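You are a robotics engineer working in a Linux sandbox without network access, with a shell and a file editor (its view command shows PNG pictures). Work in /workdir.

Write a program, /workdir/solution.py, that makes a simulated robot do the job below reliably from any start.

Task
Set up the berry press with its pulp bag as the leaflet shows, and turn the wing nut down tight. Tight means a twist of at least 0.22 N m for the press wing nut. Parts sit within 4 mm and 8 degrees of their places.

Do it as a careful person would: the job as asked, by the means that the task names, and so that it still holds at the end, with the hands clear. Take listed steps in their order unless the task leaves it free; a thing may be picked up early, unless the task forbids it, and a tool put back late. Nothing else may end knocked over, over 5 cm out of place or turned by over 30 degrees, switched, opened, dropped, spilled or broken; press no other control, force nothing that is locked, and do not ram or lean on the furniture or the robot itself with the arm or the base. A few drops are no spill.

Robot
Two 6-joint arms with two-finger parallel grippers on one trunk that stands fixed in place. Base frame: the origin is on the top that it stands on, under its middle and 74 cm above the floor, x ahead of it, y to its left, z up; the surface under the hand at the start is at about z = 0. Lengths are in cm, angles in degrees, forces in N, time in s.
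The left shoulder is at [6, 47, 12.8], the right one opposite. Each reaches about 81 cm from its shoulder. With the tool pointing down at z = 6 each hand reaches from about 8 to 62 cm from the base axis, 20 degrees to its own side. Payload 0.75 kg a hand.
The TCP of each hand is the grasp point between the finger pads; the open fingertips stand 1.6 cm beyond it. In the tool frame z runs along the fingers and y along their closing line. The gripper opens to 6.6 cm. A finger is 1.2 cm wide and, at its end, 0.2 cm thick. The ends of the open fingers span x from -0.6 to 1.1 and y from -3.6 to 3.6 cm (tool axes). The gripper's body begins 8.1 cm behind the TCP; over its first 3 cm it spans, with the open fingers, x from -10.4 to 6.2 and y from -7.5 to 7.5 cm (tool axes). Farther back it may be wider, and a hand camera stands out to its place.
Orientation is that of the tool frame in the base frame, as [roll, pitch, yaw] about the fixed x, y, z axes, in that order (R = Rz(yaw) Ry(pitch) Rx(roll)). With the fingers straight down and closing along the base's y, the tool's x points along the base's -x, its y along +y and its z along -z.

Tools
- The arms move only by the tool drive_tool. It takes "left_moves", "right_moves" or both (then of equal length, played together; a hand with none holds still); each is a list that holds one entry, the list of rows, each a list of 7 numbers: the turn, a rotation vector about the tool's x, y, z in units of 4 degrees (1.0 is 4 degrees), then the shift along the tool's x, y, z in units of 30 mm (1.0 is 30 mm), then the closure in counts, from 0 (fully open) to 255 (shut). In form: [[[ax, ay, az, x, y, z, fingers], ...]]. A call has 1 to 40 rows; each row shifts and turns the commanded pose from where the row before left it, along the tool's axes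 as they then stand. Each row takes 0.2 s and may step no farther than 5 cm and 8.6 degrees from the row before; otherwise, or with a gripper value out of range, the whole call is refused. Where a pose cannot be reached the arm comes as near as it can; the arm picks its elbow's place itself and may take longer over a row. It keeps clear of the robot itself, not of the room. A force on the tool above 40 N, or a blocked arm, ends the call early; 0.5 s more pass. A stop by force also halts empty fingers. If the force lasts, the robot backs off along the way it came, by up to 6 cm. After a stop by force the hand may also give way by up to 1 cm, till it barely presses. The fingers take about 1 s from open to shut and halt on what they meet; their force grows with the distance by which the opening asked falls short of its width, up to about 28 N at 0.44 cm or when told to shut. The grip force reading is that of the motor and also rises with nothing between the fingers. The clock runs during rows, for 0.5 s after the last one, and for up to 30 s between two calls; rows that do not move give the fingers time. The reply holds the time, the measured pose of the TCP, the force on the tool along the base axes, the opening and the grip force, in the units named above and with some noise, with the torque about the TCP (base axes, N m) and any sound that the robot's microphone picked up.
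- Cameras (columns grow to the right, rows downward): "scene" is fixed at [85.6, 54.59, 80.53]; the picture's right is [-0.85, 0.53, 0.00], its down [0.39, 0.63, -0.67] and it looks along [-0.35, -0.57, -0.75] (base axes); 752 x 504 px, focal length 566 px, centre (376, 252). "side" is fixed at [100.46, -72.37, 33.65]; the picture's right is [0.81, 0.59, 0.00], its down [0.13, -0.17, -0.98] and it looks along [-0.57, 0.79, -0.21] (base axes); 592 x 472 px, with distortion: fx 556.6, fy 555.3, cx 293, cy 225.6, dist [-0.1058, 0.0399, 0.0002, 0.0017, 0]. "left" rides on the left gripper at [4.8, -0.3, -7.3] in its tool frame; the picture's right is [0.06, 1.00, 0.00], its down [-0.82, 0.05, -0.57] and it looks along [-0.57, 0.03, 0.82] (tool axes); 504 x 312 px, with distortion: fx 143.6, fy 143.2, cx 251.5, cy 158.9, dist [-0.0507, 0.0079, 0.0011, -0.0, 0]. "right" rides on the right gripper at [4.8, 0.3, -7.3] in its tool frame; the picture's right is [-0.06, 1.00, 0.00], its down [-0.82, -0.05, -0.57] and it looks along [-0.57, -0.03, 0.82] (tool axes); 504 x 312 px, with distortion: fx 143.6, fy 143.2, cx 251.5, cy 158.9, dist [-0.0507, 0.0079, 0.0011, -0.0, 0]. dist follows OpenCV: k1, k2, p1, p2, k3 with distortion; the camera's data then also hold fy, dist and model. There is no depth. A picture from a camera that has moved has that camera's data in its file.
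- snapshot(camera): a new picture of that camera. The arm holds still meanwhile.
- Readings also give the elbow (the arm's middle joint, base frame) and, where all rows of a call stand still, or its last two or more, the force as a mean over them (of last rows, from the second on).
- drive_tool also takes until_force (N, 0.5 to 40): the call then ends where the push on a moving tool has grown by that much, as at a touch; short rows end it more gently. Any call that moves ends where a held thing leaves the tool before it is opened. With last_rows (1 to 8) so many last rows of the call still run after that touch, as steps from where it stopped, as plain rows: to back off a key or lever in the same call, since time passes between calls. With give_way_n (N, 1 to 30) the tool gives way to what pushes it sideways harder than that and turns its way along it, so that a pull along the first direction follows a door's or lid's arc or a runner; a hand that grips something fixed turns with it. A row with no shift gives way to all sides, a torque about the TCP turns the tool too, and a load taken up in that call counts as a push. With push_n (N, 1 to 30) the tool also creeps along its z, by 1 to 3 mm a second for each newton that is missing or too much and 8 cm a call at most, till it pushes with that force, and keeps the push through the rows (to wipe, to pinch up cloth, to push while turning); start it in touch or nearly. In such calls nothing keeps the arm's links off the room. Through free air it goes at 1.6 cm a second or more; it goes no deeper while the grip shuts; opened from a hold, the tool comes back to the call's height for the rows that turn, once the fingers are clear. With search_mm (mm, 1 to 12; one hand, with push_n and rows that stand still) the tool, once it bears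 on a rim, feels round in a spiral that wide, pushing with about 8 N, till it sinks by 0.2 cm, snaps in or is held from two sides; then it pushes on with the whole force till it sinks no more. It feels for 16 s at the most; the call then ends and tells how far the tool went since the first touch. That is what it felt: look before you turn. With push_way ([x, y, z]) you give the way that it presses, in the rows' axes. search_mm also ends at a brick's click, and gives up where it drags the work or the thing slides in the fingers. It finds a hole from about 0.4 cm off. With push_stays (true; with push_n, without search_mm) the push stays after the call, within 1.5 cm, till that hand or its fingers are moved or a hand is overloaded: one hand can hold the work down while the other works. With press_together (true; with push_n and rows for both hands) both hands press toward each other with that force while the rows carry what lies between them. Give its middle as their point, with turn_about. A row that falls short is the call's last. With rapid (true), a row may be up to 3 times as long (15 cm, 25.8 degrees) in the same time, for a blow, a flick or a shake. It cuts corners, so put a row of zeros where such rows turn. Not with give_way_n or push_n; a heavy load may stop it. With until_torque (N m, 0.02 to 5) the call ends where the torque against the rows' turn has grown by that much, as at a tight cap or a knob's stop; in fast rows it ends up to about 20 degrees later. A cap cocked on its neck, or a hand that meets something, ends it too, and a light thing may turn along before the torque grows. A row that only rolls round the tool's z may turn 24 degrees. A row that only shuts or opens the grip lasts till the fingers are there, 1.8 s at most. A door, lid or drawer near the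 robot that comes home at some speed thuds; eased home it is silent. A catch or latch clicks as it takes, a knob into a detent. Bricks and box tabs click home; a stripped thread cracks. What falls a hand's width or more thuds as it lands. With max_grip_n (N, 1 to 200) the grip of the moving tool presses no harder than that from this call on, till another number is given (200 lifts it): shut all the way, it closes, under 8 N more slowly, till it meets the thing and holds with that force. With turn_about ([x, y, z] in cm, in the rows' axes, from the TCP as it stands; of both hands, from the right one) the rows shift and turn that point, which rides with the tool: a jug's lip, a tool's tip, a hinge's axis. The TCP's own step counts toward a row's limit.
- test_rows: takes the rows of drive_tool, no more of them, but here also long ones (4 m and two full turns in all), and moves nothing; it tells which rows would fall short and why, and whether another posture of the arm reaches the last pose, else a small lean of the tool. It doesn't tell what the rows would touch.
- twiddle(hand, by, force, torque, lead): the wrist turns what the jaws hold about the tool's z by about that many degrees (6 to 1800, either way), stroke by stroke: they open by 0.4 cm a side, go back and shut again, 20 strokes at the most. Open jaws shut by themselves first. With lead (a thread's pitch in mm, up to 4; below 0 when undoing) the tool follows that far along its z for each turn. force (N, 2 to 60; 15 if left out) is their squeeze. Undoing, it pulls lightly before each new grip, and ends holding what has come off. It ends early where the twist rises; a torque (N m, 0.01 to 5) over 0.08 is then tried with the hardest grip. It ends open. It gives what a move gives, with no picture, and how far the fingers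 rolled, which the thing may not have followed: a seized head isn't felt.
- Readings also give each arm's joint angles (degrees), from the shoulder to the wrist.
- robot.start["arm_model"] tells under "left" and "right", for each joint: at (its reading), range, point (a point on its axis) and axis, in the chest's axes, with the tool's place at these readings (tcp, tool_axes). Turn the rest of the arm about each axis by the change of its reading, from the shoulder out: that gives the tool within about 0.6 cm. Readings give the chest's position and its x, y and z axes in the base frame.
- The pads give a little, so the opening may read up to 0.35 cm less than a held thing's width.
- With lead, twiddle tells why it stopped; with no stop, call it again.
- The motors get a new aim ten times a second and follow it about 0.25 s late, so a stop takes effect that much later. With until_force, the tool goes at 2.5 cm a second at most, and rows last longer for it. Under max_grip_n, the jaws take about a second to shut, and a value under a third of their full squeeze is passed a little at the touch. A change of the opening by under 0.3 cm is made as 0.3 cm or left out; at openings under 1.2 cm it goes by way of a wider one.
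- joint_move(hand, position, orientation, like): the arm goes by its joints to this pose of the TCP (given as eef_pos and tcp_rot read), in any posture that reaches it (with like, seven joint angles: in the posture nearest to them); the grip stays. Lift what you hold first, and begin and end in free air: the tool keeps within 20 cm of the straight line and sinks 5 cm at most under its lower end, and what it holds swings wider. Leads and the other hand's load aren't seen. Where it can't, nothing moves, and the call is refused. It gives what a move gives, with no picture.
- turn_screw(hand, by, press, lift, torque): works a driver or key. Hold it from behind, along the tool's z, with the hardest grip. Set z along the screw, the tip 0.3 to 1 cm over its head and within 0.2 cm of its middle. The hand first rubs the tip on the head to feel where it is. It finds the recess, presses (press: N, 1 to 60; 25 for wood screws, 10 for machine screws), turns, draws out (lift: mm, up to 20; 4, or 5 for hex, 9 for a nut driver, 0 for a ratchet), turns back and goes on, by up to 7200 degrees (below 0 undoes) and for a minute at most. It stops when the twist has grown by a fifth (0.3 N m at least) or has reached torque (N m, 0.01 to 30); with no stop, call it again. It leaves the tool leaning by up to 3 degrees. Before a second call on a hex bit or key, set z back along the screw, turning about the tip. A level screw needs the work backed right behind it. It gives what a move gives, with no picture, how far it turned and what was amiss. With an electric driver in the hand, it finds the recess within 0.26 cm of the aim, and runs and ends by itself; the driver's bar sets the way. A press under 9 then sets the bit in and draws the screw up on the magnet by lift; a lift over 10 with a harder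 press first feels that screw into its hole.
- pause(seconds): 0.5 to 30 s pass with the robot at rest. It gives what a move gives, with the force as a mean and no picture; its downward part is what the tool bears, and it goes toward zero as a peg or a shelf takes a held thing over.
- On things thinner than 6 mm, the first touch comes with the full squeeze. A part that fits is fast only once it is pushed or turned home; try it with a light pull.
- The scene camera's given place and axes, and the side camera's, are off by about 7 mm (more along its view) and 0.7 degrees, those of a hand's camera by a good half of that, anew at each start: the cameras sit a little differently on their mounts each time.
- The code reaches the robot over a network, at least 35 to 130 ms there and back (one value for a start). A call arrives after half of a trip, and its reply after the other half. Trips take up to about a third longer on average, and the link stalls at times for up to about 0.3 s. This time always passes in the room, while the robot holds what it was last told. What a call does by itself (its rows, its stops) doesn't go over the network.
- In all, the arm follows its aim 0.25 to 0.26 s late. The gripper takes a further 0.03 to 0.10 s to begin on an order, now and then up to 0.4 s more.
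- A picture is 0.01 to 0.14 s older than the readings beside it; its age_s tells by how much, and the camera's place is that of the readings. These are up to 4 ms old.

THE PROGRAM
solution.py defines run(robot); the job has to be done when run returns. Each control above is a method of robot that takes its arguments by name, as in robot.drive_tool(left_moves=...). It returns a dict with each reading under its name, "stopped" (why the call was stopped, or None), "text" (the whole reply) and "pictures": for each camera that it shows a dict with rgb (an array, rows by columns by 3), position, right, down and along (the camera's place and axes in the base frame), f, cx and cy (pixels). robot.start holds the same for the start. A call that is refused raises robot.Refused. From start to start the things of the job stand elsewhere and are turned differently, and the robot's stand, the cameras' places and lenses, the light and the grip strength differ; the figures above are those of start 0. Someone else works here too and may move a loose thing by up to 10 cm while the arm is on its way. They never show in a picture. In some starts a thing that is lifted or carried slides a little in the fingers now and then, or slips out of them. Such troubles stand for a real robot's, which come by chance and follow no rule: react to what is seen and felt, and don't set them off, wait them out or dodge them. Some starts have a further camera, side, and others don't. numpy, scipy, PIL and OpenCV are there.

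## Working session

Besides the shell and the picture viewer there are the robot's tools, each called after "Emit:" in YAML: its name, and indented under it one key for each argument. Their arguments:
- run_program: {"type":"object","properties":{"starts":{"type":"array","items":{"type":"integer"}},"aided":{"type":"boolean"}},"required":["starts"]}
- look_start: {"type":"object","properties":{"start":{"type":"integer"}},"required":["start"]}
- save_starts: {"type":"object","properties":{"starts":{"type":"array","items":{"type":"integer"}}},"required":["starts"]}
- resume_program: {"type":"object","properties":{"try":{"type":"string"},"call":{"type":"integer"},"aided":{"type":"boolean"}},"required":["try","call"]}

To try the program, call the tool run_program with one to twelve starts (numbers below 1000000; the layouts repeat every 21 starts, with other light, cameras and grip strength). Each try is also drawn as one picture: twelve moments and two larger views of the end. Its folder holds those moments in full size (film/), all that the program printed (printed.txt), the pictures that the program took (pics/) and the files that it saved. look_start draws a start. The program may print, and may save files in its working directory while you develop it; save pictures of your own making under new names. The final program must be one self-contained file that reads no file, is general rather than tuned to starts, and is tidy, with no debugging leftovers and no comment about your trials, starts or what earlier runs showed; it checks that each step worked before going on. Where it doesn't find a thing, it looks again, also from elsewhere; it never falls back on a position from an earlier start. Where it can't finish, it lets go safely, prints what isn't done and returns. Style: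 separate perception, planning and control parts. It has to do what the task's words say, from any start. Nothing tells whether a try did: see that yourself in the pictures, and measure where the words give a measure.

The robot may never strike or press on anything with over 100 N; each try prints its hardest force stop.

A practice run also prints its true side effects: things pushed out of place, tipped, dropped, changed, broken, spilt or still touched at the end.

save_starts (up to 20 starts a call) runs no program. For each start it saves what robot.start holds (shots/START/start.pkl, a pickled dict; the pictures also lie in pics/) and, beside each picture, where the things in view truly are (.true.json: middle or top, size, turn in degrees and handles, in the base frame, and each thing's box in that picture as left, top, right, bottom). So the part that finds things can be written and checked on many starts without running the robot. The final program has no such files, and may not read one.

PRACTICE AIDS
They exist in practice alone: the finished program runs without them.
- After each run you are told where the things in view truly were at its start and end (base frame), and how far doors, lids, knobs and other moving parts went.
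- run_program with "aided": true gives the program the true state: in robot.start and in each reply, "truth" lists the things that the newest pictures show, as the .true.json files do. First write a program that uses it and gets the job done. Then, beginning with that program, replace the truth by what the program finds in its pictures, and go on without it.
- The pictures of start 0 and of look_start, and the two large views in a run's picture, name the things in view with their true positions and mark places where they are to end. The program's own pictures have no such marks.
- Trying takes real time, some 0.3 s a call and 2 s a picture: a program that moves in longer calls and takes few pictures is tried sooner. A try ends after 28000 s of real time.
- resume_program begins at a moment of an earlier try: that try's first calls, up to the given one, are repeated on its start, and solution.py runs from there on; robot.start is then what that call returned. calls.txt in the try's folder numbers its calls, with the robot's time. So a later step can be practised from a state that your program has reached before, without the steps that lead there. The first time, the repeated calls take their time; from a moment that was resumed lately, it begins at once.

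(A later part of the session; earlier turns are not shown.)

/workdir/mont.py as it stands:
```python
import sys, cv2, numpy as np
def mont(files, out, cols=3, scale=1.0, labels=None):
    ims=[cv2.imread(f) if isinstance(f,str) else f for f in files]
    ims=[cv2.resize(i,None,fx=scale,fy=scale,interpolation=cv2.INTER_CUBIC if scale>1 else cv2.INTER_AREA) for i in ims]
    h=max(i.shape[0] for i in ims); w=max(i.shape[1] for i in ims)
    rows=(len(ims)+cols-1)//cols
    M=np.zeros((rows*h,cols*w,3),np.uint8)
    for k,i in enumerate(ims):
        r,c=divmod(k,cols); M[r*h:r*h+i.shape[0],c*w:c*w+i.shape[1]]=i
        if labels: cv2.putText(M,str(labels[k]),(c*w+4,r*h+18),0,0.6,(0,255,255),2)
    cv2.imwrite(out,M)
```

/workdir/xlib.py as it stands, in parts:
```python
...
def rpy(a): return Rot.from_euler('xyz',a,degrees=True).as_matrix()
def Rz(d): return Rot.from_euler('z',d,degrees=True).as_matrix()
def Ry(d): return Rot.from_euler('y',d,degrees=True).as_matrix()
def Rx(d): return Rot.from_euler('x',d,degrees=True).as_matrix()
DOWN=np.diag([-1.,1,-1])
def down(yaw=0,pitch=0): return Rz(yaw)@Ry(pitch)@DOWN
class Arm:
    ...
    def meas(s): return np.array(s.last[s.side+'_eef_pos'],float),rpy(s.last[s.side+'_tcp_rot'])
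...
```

```bash
cd /workdir; ls -R runs/004_start0 | head -70; head -c 3500 runs/004_start0/printed.txt; cat runs/004_start0/calls.txt | cut -c1-200 | head; python3 -c "
from mont import *
import glob
f=sorted(glob.glob('runs/004_start0/pics/*right.png'))
print(f)
mont(f[-6:],'tmp/a.png',2,2.0)
"
```

```text
runs/004_start0:
calls.txt
film
film.png
pics
printed.txt
solution.py

runs/004_start0/film:
00_0s.png
01_6s.png
02_6s.png
03_11s.png
04_11s.png
05_17s.png
06_17s.png
07_22s.png
08_22s.png
09_24s.png
10_24s.png
11_24s.png

runs/004_start0/pics:
000_left.json
000_left.png
000_right.json
000_right.png
000_scene.json
000_scene.png
000_side.json
000_side.png
006_right.json
006_right.png
008_right.json
008_right.png
011_right.json
011_right.png
013_right.json
013_right.png
017_right.json
017_right.png
019_right.json
019_right.png
021_right.json
021_right.png
025_scene.json
025_scene.png
['Refused', 'start']
dict_keys(['stopped', 'text', 'time_s', 'left_eef_pos', 'left_tcp_rot', 'left_force', 'left_moment', 'left_gripper_width', 'left_finger_force', 'left_joint angles', 'left_elbow', 'right_eef_pos', 'right_tcp_rot', 'right_force', 'right_moment', 'right_gripper_width', 'right_finger_force', 'right_joint angles', 'right_elbow', 'chest position', 'chest axes', 'truth', 'pictures', 'arm_model'])
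left t 2.0 cmd [35. 35. 25.] err [ 0.15 -0.3  -0.17] rerr [-0.2  0.6  0.1] F [8.3, -4.4, 3.8] M [0.09, 0.11, 0.12] w 6.6 q [22.6, -7.8, 0.0, 95.0, 0.4, 93.3, 22.7] None []
time_s: 2.0
left_eef_pos: [35.15, 34.7, 24.83]
left_tcp_rot: [-179.8, -0.6, -179.9]
left_force: [8.3, -4.4, 3.8]
left_moment: [0.09, 0.11, 0.12]
left_gripper_width: 6.6
left_finger_force: 0.1
left_joint angles: [22.6, -7.8, 0.0, 95.0, 0.4, 93.3, 22.7]
left_elbow: [7.71, 46.28, 43.29]
right_eef_pos: [34.37, -7.3, 24.13]
right_tcp_rot: [-178.9, -0.9, -179.4]
right_force: [3.0, 4.5, 3.7]
right_moment: [-0.1, -0.02, -0.02]
right_gripper_width: 6.6
right_finger_force: 0.1
right_joint angles: [54.4, 31.0, 0.0, 42.2, 0.1, 108.2, 53.8]
right_elbow: [18.0, -30.28, 35.49]
left joints allow a turn about the tool's z of: [190.0, -150.0]
chest position: [-0.0, -0.01, 12.81]
chest axes: [[1.0, 0.0, 0.0], [0.0, 1.0, 0.0], [0.0, 0.0, 1.0]]
dict_keys(['stopped', 'text', 'time_s', 'left_eef_pos', 'left_tcp_rot', 'left_force', 'left_moment', 'left_gripper_width', 'left_finger_force', 'left_joint angles', 'left_elbow', 'right_eef_pos', 'right_tcp_rot', 'right_force', 'right_moment', 'right_gripper_width', 'right_finger_force', 'right_joint angles', 'right_elbow', "left joints allow a turn about the tool's z of", 'chest position', 'chest axes', 'truth', 'pictures'])
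[{'name': 'berry press base', 'centre': [40.2, -1.3, 9.3], 'size': [15.8, 15.8, 16.8], 'yaw': 87.0, 'tilt': 0, 'foot_top_z': [0.9, 17.7]}, {'name': 'drain grate', 'centre': [53.1, -13.5, 2.2], 'size': [10.5, 10.5, 2.6], 'yaw': 87.0, 'tilt': 0, 'foot_top_z': [0.9, 3.5]}, {'name': 'berry pulp bag', 'centre': [51.0, -31.5, 2.9], 'size': [10.0, 10.0, 4.0], 'yaw': 25.0, 'tilt': 0, 'foot_top_z': [0.9, 4.9]}, {'name': 'slatted press drum', 'centre': [35.6, -22.1, 4.4], 'size': [12.4, 12.4, 7.0], 'yaw': 87.0, 'tilt': 0, 'foot_top_z': [0.9, 7.9]}, {'name': 'half-round press plate', 'centre': [33.9, 16.0, 2.5], 'size': [10.4, 5.1, 3.2], 'yaw': 87.0, 'tilt': 0, 'foot_top_z': [0.9, 4.1]}, {'name': 'press block', 'centre': [39.5, 25.0, 1.9], 'size': [1.8, 9.0, 2.0], 'yaw': 89.0, 'tilt': 0, 'foot_top_z': [0.9, 2.9]}, {'name': 'half-round press plate', 'centre': [52.3, 15.6, 2.5], 'size': [10.4, 5.1, 3.2], 'yaw': 103.0, 'tilt': 0, 'foot_top_z': [0.9, 4.1]}, {'name': 'press block', 'centre': [29.7, 29.8, 1.9], 'size': [1.8, 9.0, 2.0], 'yaw': -81.0, 'tilt': 0, 'foot_top_z': [0.9, 2.9]}, {'name': 'press yoke', 'centre': [57.2, -2.7, 2.2], 'size': [7.6, 3.6, 2.5], 'yaw': 30.0, 'tilt': 0, 'foot_top_z': [0.9, 3.4]}, {'name': 'thrust ring', 'centre': [41.1, 31.1, 1.4], 'size': [3.2, 3.2, 1.0], 'yaw': -81.0, 'tilt': 0, 'foot_top_z': [0.9, 1.9]}, {'name': 'press wing nut', 'centre': [50.6, 34.9, 1.7], 'size': [6.6, 2.6, 2.8], 'yaw': -98.0, 'tilt': 10, 'foot_top_z': [-0.3, 3.6]}, {'name': 'leaflet', 'centre': [18.3, -0.2, 14.2], 'size': [42.0, 19.3, 26.5], 'yaw': 87.0, 'tilt': 0, 'foot_top_z': [0.9, 27.4]}, {'name': 'project board', 'centre': [34.7, -1.0, 0.5], 'size': [68.0, 53.0, 0.9], 'yaw': 87.0, 'tilt': 0, 'foot_top_z': [0.0, 0.9]}]
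right t1 2.0 s drive_tool
2 3.0 s drive_tool
3 6.0 s drive_tool
4 9.0 s drive_tool
5 9.1 s snapshot
6 11.0 s drive_tool
7 11.1 s snapshot
8 12.5 s drive_tool
9 12.5 s snapshot
10 13.8 s drive_tool
['runs/004_start0/pics/000_right.png', 'runs/004_start0/pics/006_right.png', 'runs/004_start0/pics/008_right.png', 'runs/004_start0/pics/011_right.png', 'runs/004_start0/pics/013_right.png', 'runs/004_start0/pics/017_right.png', 'runs/004_start0/pics/019_right.png', 'runs/004_start0/pics/021_right.png']
```

View /workdir/tmp/a.png

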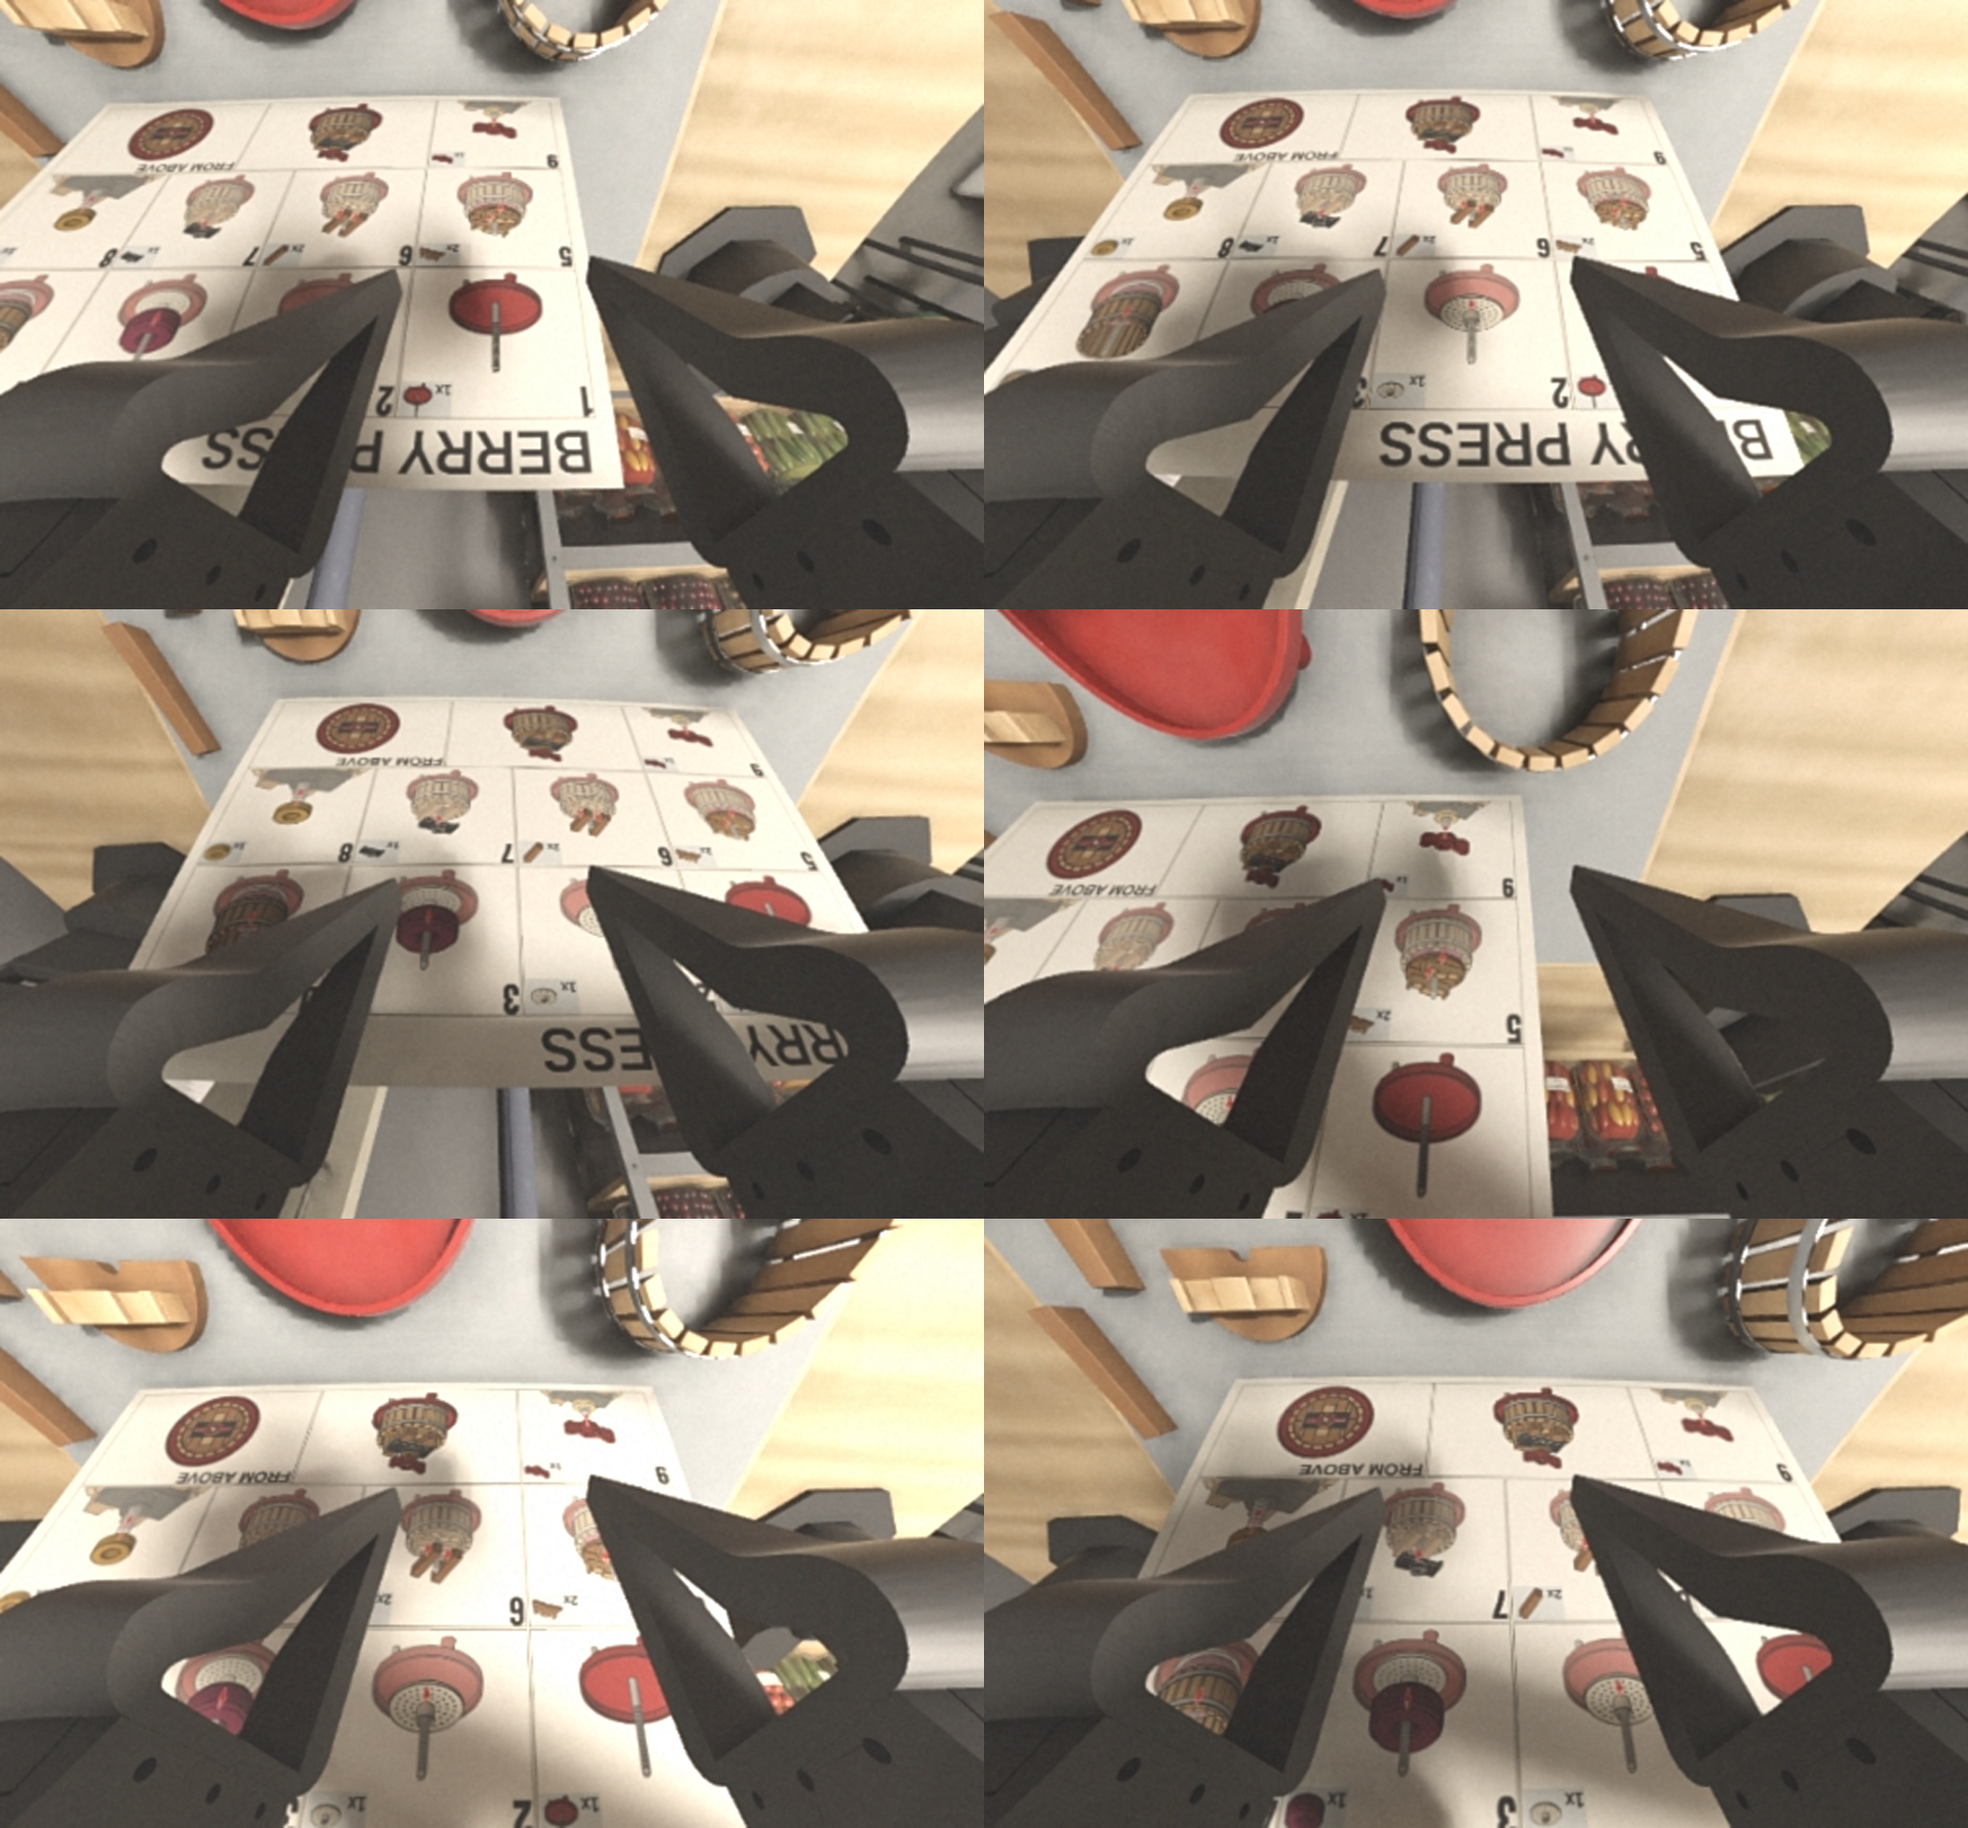

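View /workdir/runs/004_start0/film.png

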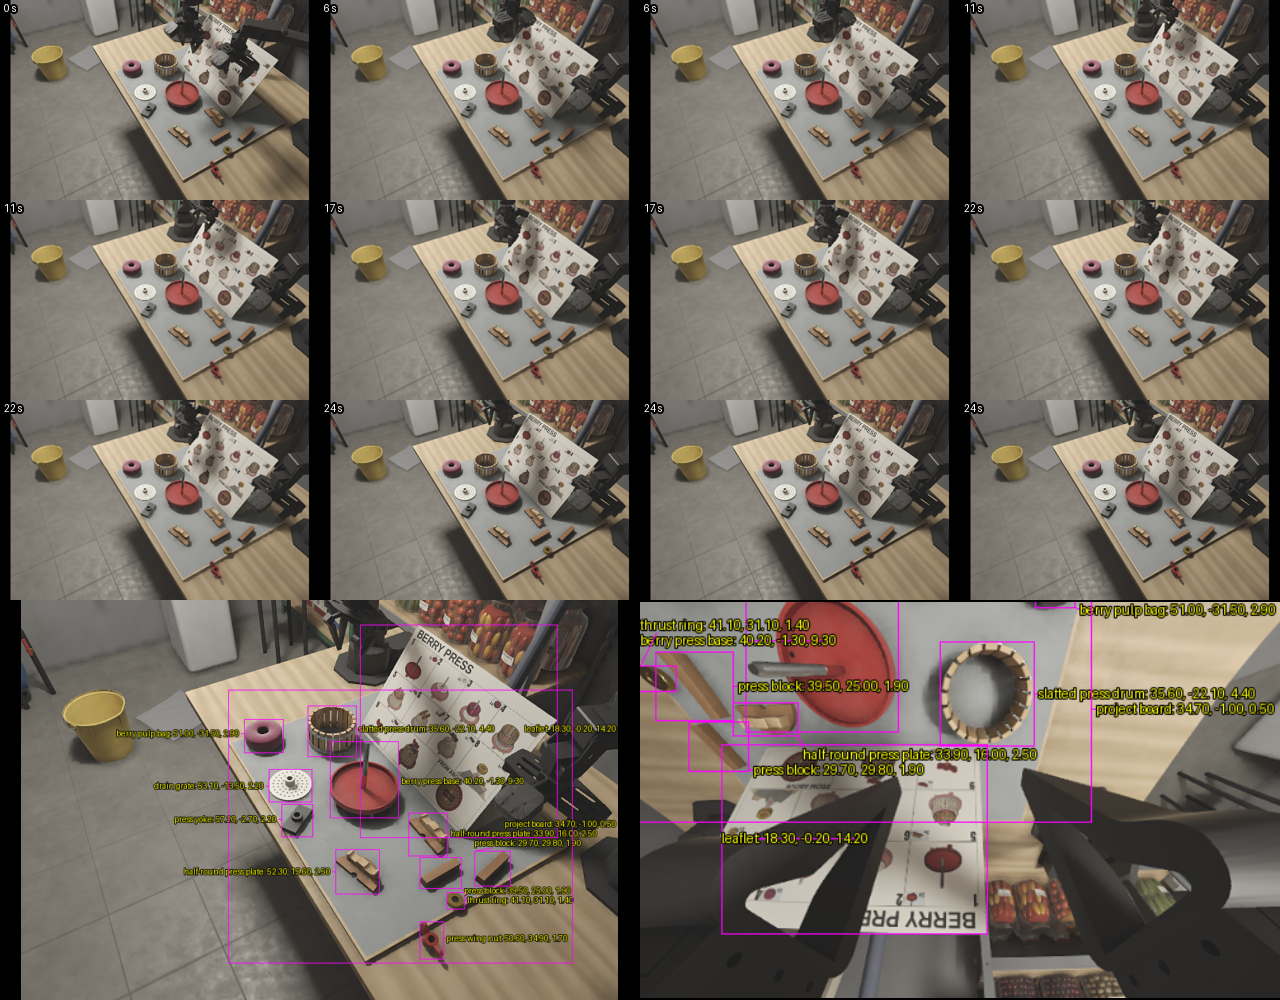

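```bash
cd /workdir; cat >> xlib.py <<'E'
L1=np.hypot(30,6); A1=np.degrees(np.arctan2(6,30)); L2=30.0; L3=20.0
SH={'left':np.array([6,47,12.8]),'right':np.array([6,-47,12.8])}
SG={'left':-1,'right':1}
T0=np.array([[0,0,1.],[0,1,0],[-1,0,0]])  # tool axes in the wrist frame (x along the forearm)
def fk(side,q):
    q1,q2,q4,q5,q6,q7=q; s=SG[side]
    R1=Rz(s*q1); e=SH[side]+R1@Ry(q2)@np.array([6,0,30.]); Rf=R1@Ry(q2+q4-90); w=e+Rf@np.array([L2,0,0])
    R=Rf@Rx(s*q5)@Ry(q6)@Rx(s*q7)@T0
    return w+L3*R[:,2],R
def ik(side,p,R):
    s=SG[side]; w=np.asarray(p)-L3*R[:,2]-SH[side]
    r=np.hypot(w[0],w[1]); d=np.linalg.norm(w)
    if d>L1+L2-0.01: return None
    az=np.degrees(np.arctan2(w[1],w[0]))
    bend=np.degrees(np.arccos(np.clip((d*d-L1*L1-L2*L2)/(2*L1*L2),-1,1)))
    el=np.degrees(np.arctan2(w[2],r)+np.arctan2(L2*np.sin(np.radians(bend)),L1+L2*np.cos(np.radians(bend))))
    q2=90-A1-el; q4=bend+A1
    M=(Rz(az)@Ry(q2+q4-90)).T@R@T0.T
    a,b,c=Rot.from_matrix(M).as_euler('XYX',degrees=True)
    return np.array([s*az,q2,q4,s*a,b,s*c])
def lean(az,th,roll=0): return Rz(az)@Ry(-th)@DOWN@Rz(roll)
E
python3 - <<'E'
import pickle,numpy as np
exec(open('/workdir/xlib.py').read())
for s in (0,1,33):
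  d=pickle.load(open(f'/workdir/shots/{s}/start.pkl','rb'))
  for side in SH:
    m=d['arm_model'][side]; q=np.delete(m['at'],2)
    p,R=fk(side,q); print(side,np.round(p-d[side+'_eef_pos'],2),np.round(np.degrees(Rot.from_matrix(R@rpy(d[side+'_tcp_rot']).T).as_rotvec()),2), np.round(ik(side,p,R)-q,2), m['axis'][4], m['axis'][6])
print(lean(0,30)[:,2])
E
```

```text
left [ 0.01 -0.02 -0.04] [ 0.02  0.07 -0.05] [-0.  0.  0. -0. -0. -0.] [-0.6344, 0.7676, -0.0912] [0.0151, -0.016, 0.9998]
right [ 0.    0.06 -0.05] [-0.    0.1   0.04] [ 0. -0.  0.  0. -0. -0.] [0.5569, 0.7789, 0.2883] [-0.0154, -0.0192, -0.9997]
left [ 0.04 -0.01 -0.02] [0.01 0.08 0.02] [ 0. -0.  0. -0.  0.  0.] [-0.7663, 0.6389, -0.0682] [0.0154, -0.0141, 0.9998]
right [ 0.06 -0.02 -0.01] [0.   0.04 0.05] [-0. -0.  0. -0.  0. -0.] [0.852, -0.5233, 0.017] [-0.0251, 0.0123, -0.9996]
left [-0.    0.03 -0.03] [ 0.05  0.02 -0.03] [ 0. -0.  0.  0. -0. -0.] [-0.6597, -0.7511, -0.0235] [0.0195, 0.0185, 0.9996]
right [ 0.01  0.02 -0.04] [-0.05  0.07  0.04] [-0.  0.  0. -0.  0.  0.] [0.5671, 0.7819, 0.2589] [-0.0149, -0.0184, -0.9997]
[ 0.5        0.        -0.8660254]
```

```bash
cd /workdir; cat >> xlib.py <<'E'
def jrows(a,p,R,g=None,hold=0):
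    """rows along a joint-space line"""
    q0=ik(a.side,a.p,a.R); q1=ik(a.side,np.array(p,float),R)
    if q1 is None or q0 is None: print('UNREACH',p); return None
    if abs(q1[5])>174 or q1[4]>125 or abs(q1[3])>174: print('LIMIT',q1); return None
    n=1
    while True:
        P=[fk(a.side,q0+(q1-q0)*k/n) for k in range(n+1)]
        if all(np.linalg.norm(P[i+1][0]-P[i][0])<3 and np.degrees(Rot.from_matrix(P[i][1].T@P[i+1][1]).magnitude())<7.9 for i in range(n)): break
        n+=1
    rows=[]
    for pp,RR in P[1:]: rows+=a.rows(pp,RR,g)
    return rows+[[0.]*6+[a.g]]*hold
def jgo(a,p,R,g=None,hold=0,**k):
    rows=jrows(a,p,R,g,hold)
    if rows is None: return False
    for i in range(0,len(rows),40): a.last=a.r.drive_tool(**{a.side+'_moves':[rows[i:i+40]]},**k)
    mp,mR=a.meas()
    print(a.side,'t',a.last['time_s'],'cmd',np.round(a.p,2),'err',np.round(mp-a.p,2),'dq',np.round(np.delete(a.last[a.side+'_joint angles'],2)-ik(a.side,a.p,a.R),1),'F',a.last[a.side+'_force'],a.last['stopped'])
    return True
def snapcmd(a):
    a.p=np.round(a.p); a.p[2]=25; a.R=DOWN.copy()
def view(a,t,az,th,d=5,roll=0,up=16):
    R=lean(az,th,roll); p=np.array(t,float)-d*R[:,2]
    if ik(a.side,p,R) is None: print('skip',t,az,th); return
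    jgo(a,[a.p[0],a.p[1],max(up,a.p[2])],a.R)
    if jgo(a,[p[0],p[1],max(up,p[2])],R) and jgo(a,p+[0,0,.7],R): a.r.snapshot(camera=a.side)
E
cat > ex2.py <<'E'
def run(robot):
    L=Arm(robot,'left'); R=Arm(robot,'right')
    for a in (L,R): a.p=a.p+[0,0,0.7]; a.R=DOWN.copy()
    jgo(R,[40,-35,22],down(0))
    jgo(L,[36,20,25],down(-60))
    jgo(L,[34,20,22],down(-180))
    for p in ([29,11,8],[28,13,8.5],[27,6,13.5]):
        jgo(L,[p[0],p[1],18],down(-180)); jgo(L,p,down(-180)); robot.snapshot(camera='left')
    jgo(L,[34,20,22],down(-180))
    for az,th,d in [(-90,0,4),(0,0,4),(13,35,4),(-77,35,6),(-167,20,4)]: view(L,[52.3,15.6,3.5],az,th,d)
    for az,th,d in [(-8,0,4),(-8,35,4),(-98,30,5)]: view(L,[50.6,34.9,3],az,th,d)
    for az,th,d in [(-8,0,3.5),(-40,35,5)]: view(L,[41.1,31.1,2],az,th,d)
    jgo(L,[40,30,22],lean(-40,30))
    view(L,[40.2,-1.3,6],-54,40,14,up=20)
    view(L,[40.2,-1.3,17],-54,50,6,up=20)
    jgo(L,[40,30,22],lean(-40,30))
    for az,th,d in [(30,0,4),(30,40,6)]: view(R,[51,-31.5,5],az,th,d)
    for az,th,d in [(40,10,5),(40,40,6)]: view(R,[53.1,-13.5,3],az,th,d)
    for az,th,d in [(30,30,5),(100,45,5)]: view(R,[57.2,-2.7,3],az,th,d)
    for az,th,d in [(40,0,6),(40,35,10)]: view(R,[35.6,-22.1,8],az,th,d,up=18)
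    jgo(R,[40,-25,24],lean(40,30))
    view(R,[40.2,-1.3,6],54,40,14,up=20)
    view(R,[40.2,-1.3,17],54,50,6,up=20)
    robot.snapshot(camera='side')
E
cat xlib.py ex2.py > solution.py
```

```text
(no output)
```

Emit:
run_program:
  starts: [0]

```text
start 0: the program ran to its end; ended at 117 s after 97 calls; force stops 0; side effects: none; picture: runs/005_start0/film.png
truly, at the start (base frame, cm): berry press base middle [40.2, -1.3, 9.3], turned 87.0 degrees; drain grate middle [53.1, -13.5, 2.2], turned 87.0 degrees; berry pulp bag middle [51.0, -31.5, 2.9], turned 25.0 degrees; slatted press drum middle [35.6, -22.1, 4.4], turned 87.0 degrees; half-round press plate middle [33.9, 16.0, 2.5], turned 87.0 degrees; press block middle [39.5, 25.0, 1.9], turned 89.0 degrees; half-round press plate middle [52.3, 15.6, 2.5], turned 103.0 degrees; press block middle [29.7, 29.8, 1.9], turned -81.0 degrees; press yoke middle [57.2, -2.7, 2.2], turned 30.0 degrees; thrust ring middle [41.1, 31.1, 1.4], turned -81.0 degrees; press wing nut middle [50.6, 34.9, 1.7], turned -98.0 degrees; leaflet middle [18.3, -0.2, 14.2], turned 87.0 degrees; project board middle [34.7, -1.0, 0.5], turned 87.0 degrees
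truly, at the end (base frame, cm): berry press base middle [40.2, -1.3, 9.3], turned 87.0 degrees; drain grate middle [53.1, -13.5, 2.2], turned 87.0 degrees; berry pulp bag middle [51.0, -31.5, 2.9], turned 25.0 degrees; slatted press drum middle [35.6, -22.1, 4.4], turned 87.0 degrees; half-round press plate middle [33.9, 16.0, 2.5], turned 87.0 degrees; press block middle [39.5, 25.0, 1.9], turned 89.0 degrees; half-round press plate middle [52.3, 15.6, 2.5], turned 103.0 degrees; press block middle [29.7, 29.8, 1.9], turned -81.0 degrees; press yoke middle [57.2, -2.7, 2.2], turned 30.0 degrees; thrust ring middle [41.1, 31.1, 1.4], turned -81.0 degrees; press wing nut middle [50.6, 34.9, 1.7], turned -98.0 degrees; project board middle [34.7, -1.0, 0.5], turned 87.0 degrees; leaflet middle [18.0, -0.2, 14.2], turned 88.0 degrees
.1] F [-15.7, -10.1, -5.4] None
right t 91.5 cmd [ 52.43 -14.06   8.62] err [-0.04 -0.02 -0.31] dq [-0.1  0.9 -1.   0.3  1.1 -0.8] F [1.8, 0.6, 2.5] None
right t 92.8 cmd [ 52.43 -14.06  16.  ] err [-0.12 -0.02 -0.81] dq [-0.1  1.  -0.3  0.3  0.7 -1. ] F [-14.8, -10.8, -5.0] None
right t 94.3 cmd [ 50.15 -15.98  16.  ] err [-0.18  0.27 -1.4 ] dq [ 0.2  1.9 -0.7  0.5  1.3 -1. ] F [9.6, 6.1, 0.3] None
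right t 95.5 cmd [ 50.15 -15.98   8.3 ] err [-0.35  0.32 -0.16] dq [ 0.1  0.4 -0.6  1.8  1.3 -2.2] F [0.9, 1.8, 3.8] None
right t 96.7 cmd [ 50.15 -15.98  16.  ] err [-0.49  0.15 -2.09] dq [ 0.   1.9  0.4  1.6  0.6 -2.4] F [0.2, 0.7, -5.2] None
right t 98.7 cmd [55.03 -3.95 16.  ] err [-0.17 -0.14 -1.18] dq [-0.2  1.  -0.2  0.8  0.9 -1.3] F [-15.5, -13.6, -5.1] None
right t 99.9 cmd [55.03 -3.95  8.03] err [-0.03 -0.06 -0.53] dq [-0.2  1.1 -1.4  0.8  1.4 -1.4] F [2.3, 0.3, 2.8] None
skip [57.2, -2.7, 3] 100 45
right t 101.4 cmd [55.03 -3.95 18.  ] err [-0.08 -0.18 -1.2 ] dq [-0.2  0.9  0.   0.4  0.6 -0.6] F [-15.5, -13.8, -4.2] None
right t 104.4 cmd [ 35.6 -22.1  18. ] err [ 0.13  0.2  -0.79] dq [ 0.1  1.6 -0.5 -0.1  0.2 -0.7] F [7.5, 7.0, 1.0] None
right t 105.4 cmd [ 35.6 -22.1  14.7] err [-0.07  0.02  0.07] dq [ 0.1  0.2 -0.4 -0.1  0.6 -0.7] F [0.8, 0.3, 3.2] None
right t 106.4 cmd [ 35.6 -22.1  18. ] err [-0.21 -0.1  -1.27] dq [ 0.1  1.4  0.6 -0.1  0.1 -0.7] F [-0.8, 0.4, -4.6] None
right t 108.0 cmd [ 31.21 -25.79  18.  ] err [-0.01  0.05 -0.4 ] dq [-0.2  1.1 -0.7  0.7  1.2 -1.4] F [3.5, 6.0, 2.8] None
right t 108.8 cmd [ 31.21 -25.79  16.89] err [-0.12 -0.1   0.02] dq [-0.5  0.1 -0.3  1.4  0.9 -2.1] F [0.6, 2.5, 3.3] None
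right t 110.3 cmd [ 40. -25.  24.] err [-0.36 -0.08 -0.7 ] dq [ 0.   0.3  0.7  0.4  0.4 -0.6] F [-6.2, -2.2, -3.2] None
right t 111.1 cmd [ 40. -25.  24.] err [-0.33 -0.05 -0.67] dq [ 0.   0.5  0.3  0.4  0.8 -0.6] F [-7.8, -3.0, -4.5] None
right t 113.1 cmd [34.91 -8.58 20.  ] err [-0.06 -0.38 -0.29] dq [-0.5 -0.   0.3  1.   0.7 -1.4] F [0.5, -1.7, 2.8] None
right t 113.9 cmd [34.91 -8.58 17.42] err [ 0.07 -0.31 -0.05] dq [-0.5 -0.  -0.2  0.8  0.9 -1.1] F [0.5, 0.8, 3.2] None
right t 114.8 cmd [34.91 -8.58 20.  ] err [-0.06 -0.39 -1.75] dq [-0.5  1.2  1.   1.   0.2 -1.3] F [1.2, 0.1, -5.9] None
right t 115.8 cmd [37.5  -5.02 20.86] err [-0.14 -0.6  -0.89] dq [-0.6  0.1  0.6  1.6  1.1 -2.1] F [-3.8, -7.1, -0.7] None
right t 116.5 cmd [37.5  -5.02 21.56] err [-0.08 -0.47 -1.27] dq [-0.5  0.5  1.   1.2  0.5 -1.8] F [-2.7, -6.9, -3.2] None
```

```bash
cd /workdir; ls runs/005_start0/pics/*.png | xargs -n1 basename | tr '\n' ' '; python3 -c "
from mont import *
import glob
f=sorted(glob.glob('runs/005_start0/pics/*left.png'))[1:]
mont([cv2.imread(x)[::-1,::-1][90:312,130:380] for x in f[:3]],'tmp/a.png',3,2.6)
mont([cv2.imread(x)[20:220,130:380] for x in f[3:]],'tmp/b.png',4,2)
"
```

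```text
000_left.png 000_right.png 000_scene.png 000_side.png 008_left.png 011_left.png 015_left.png 021_left.png 026_left.png 031_left.png 036_left.png 041_left.png 045_left.png 050_left.png 055_left.png 060_left.png 066_left.png 071_left.png 077_right.png 082_right.png 087_right.png 091_right.png 096_right.png 101_right.png 105_right.png 111_right.png 116_right.png 117_side.png 
```

View /workdir/tmp/a.png

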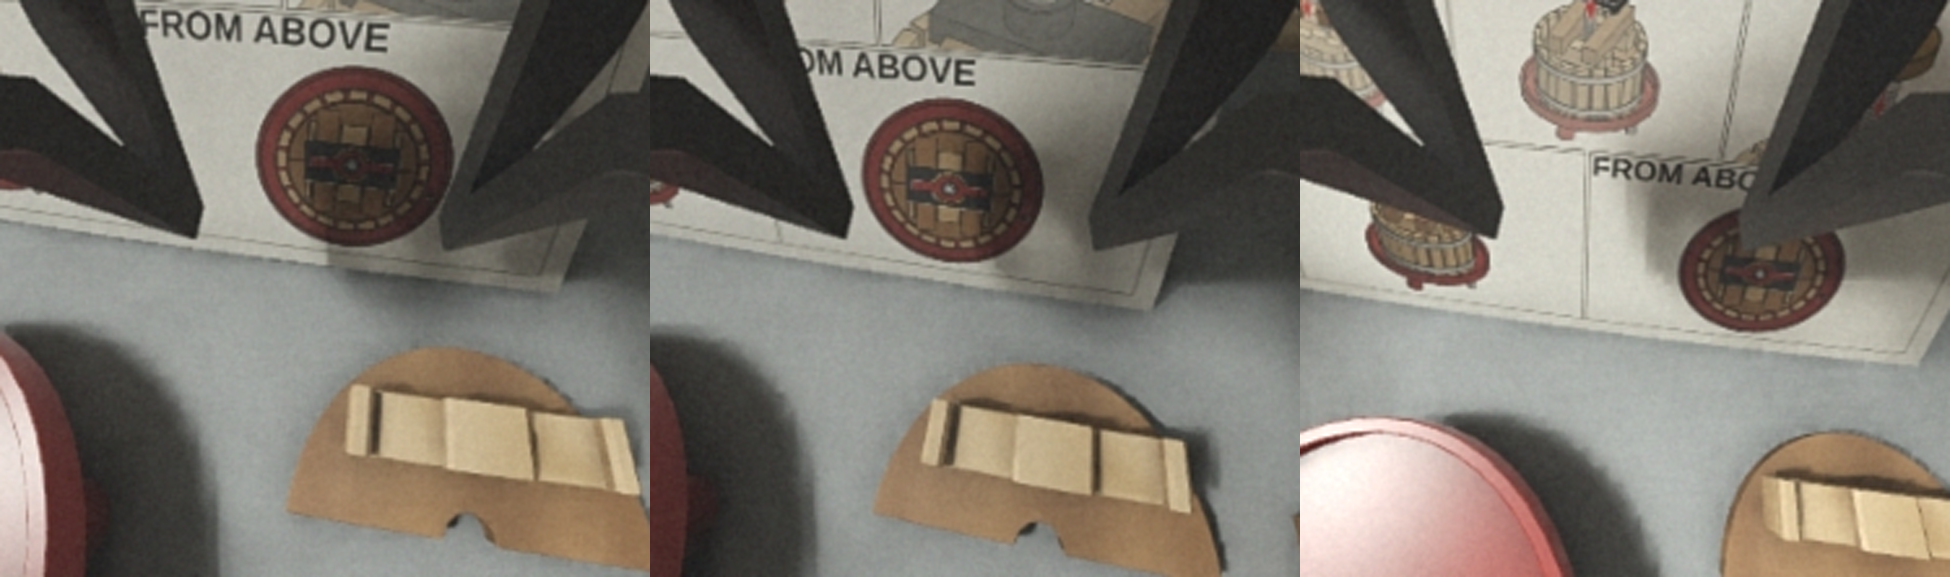

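View /workdir/tmp/b.png

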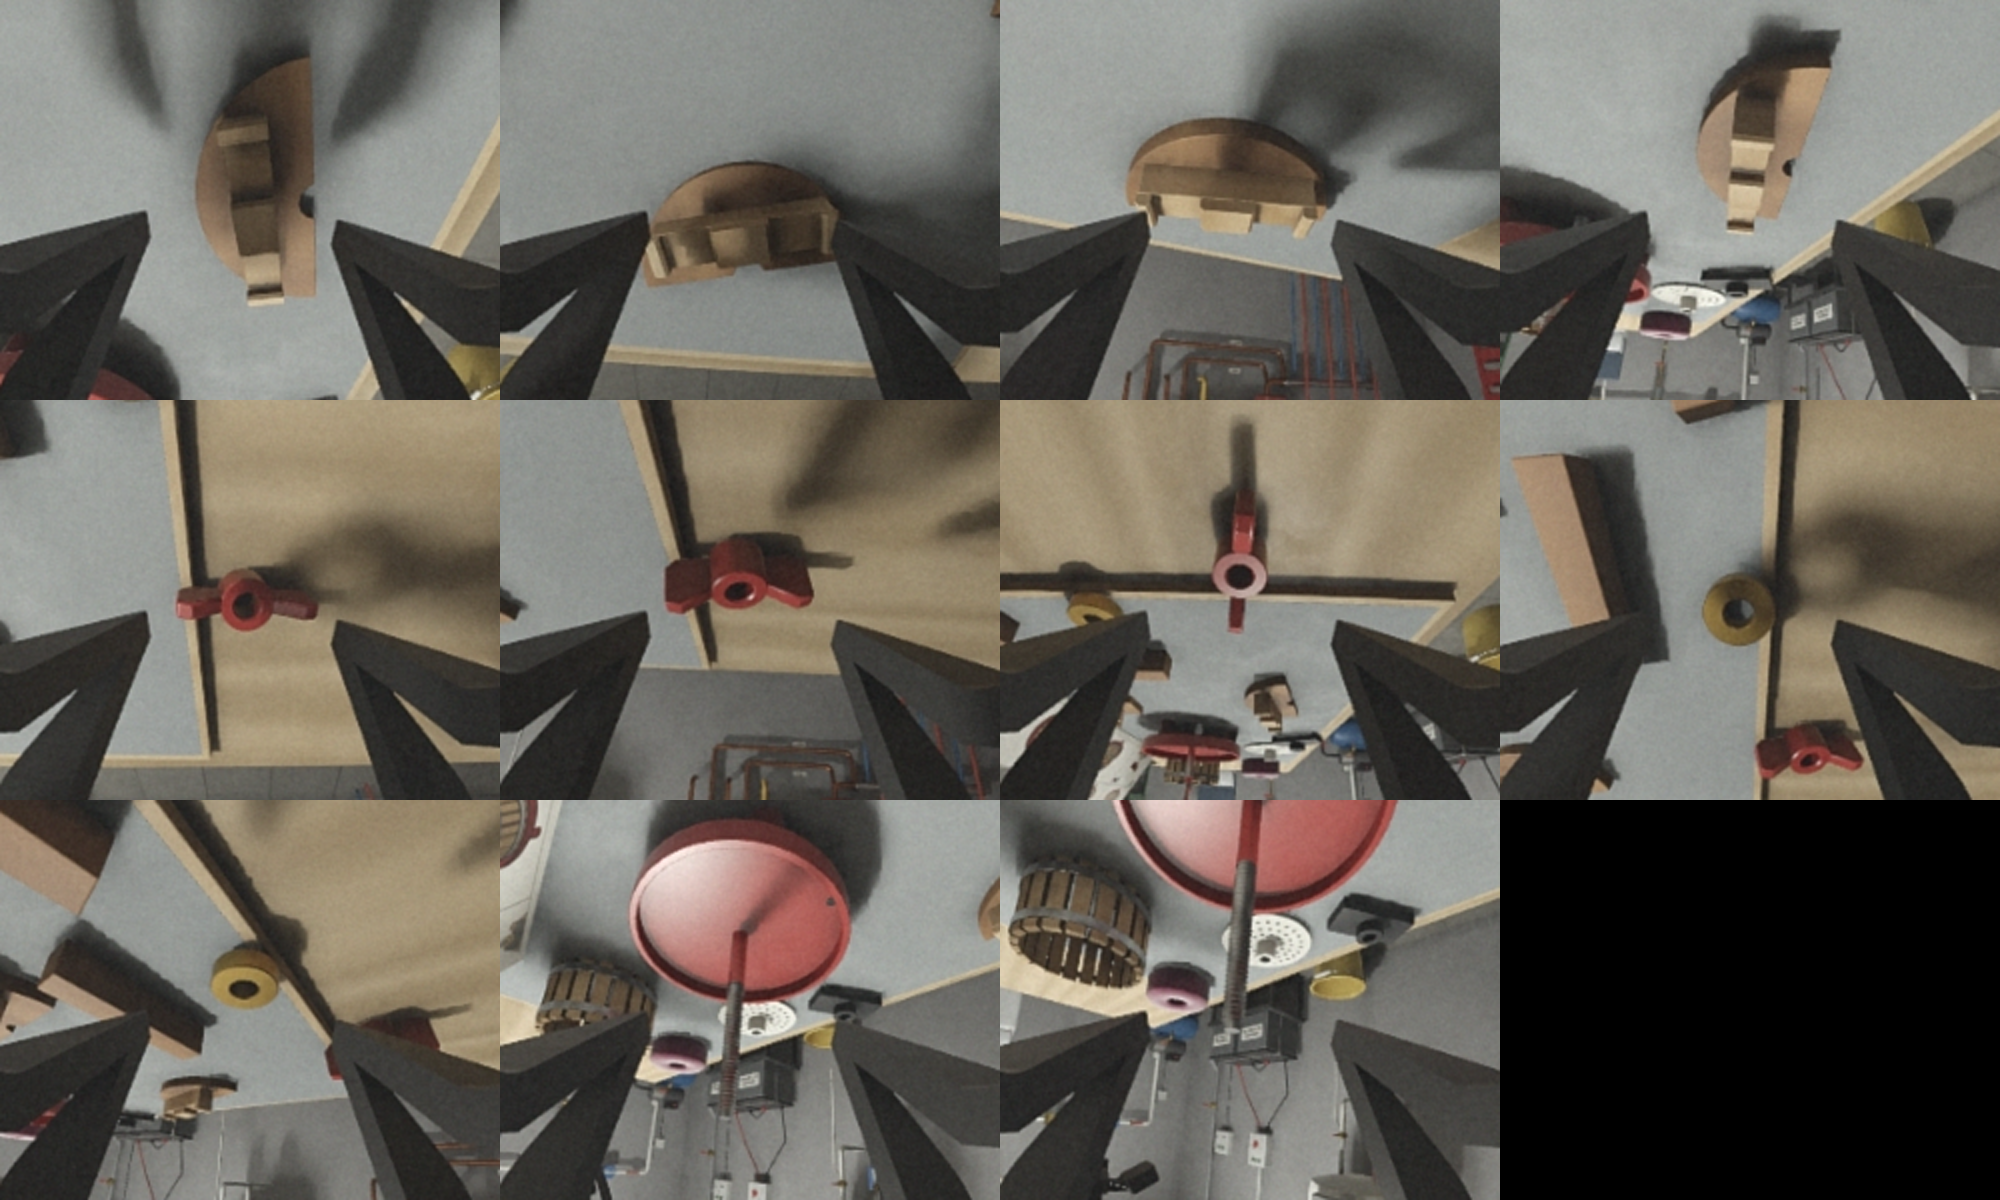

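```bash
cd /workdir; python3 -c "
from mont import *
import glob
f=sorted(glob.glob('runs/005_start0/pics/*right.png'))[1:]
mont([cv2.imread(x)[0:200,130:380] for x in f],'tmp/b.png',4,2)
i=cv2.imread('runs/005_start0/pics/011_left.png')[::-1,::-1][120:200,205:290]
j=cv2.imread('runs/005_start0/pics/008_left.png')[::-1,::-1][110:190,222:307]
mont([cv2.convertScaleAbs(x,alpha=2) for x in (i,j)],'tmp/a.png',2,7)
"
```

```text
(no output)
```

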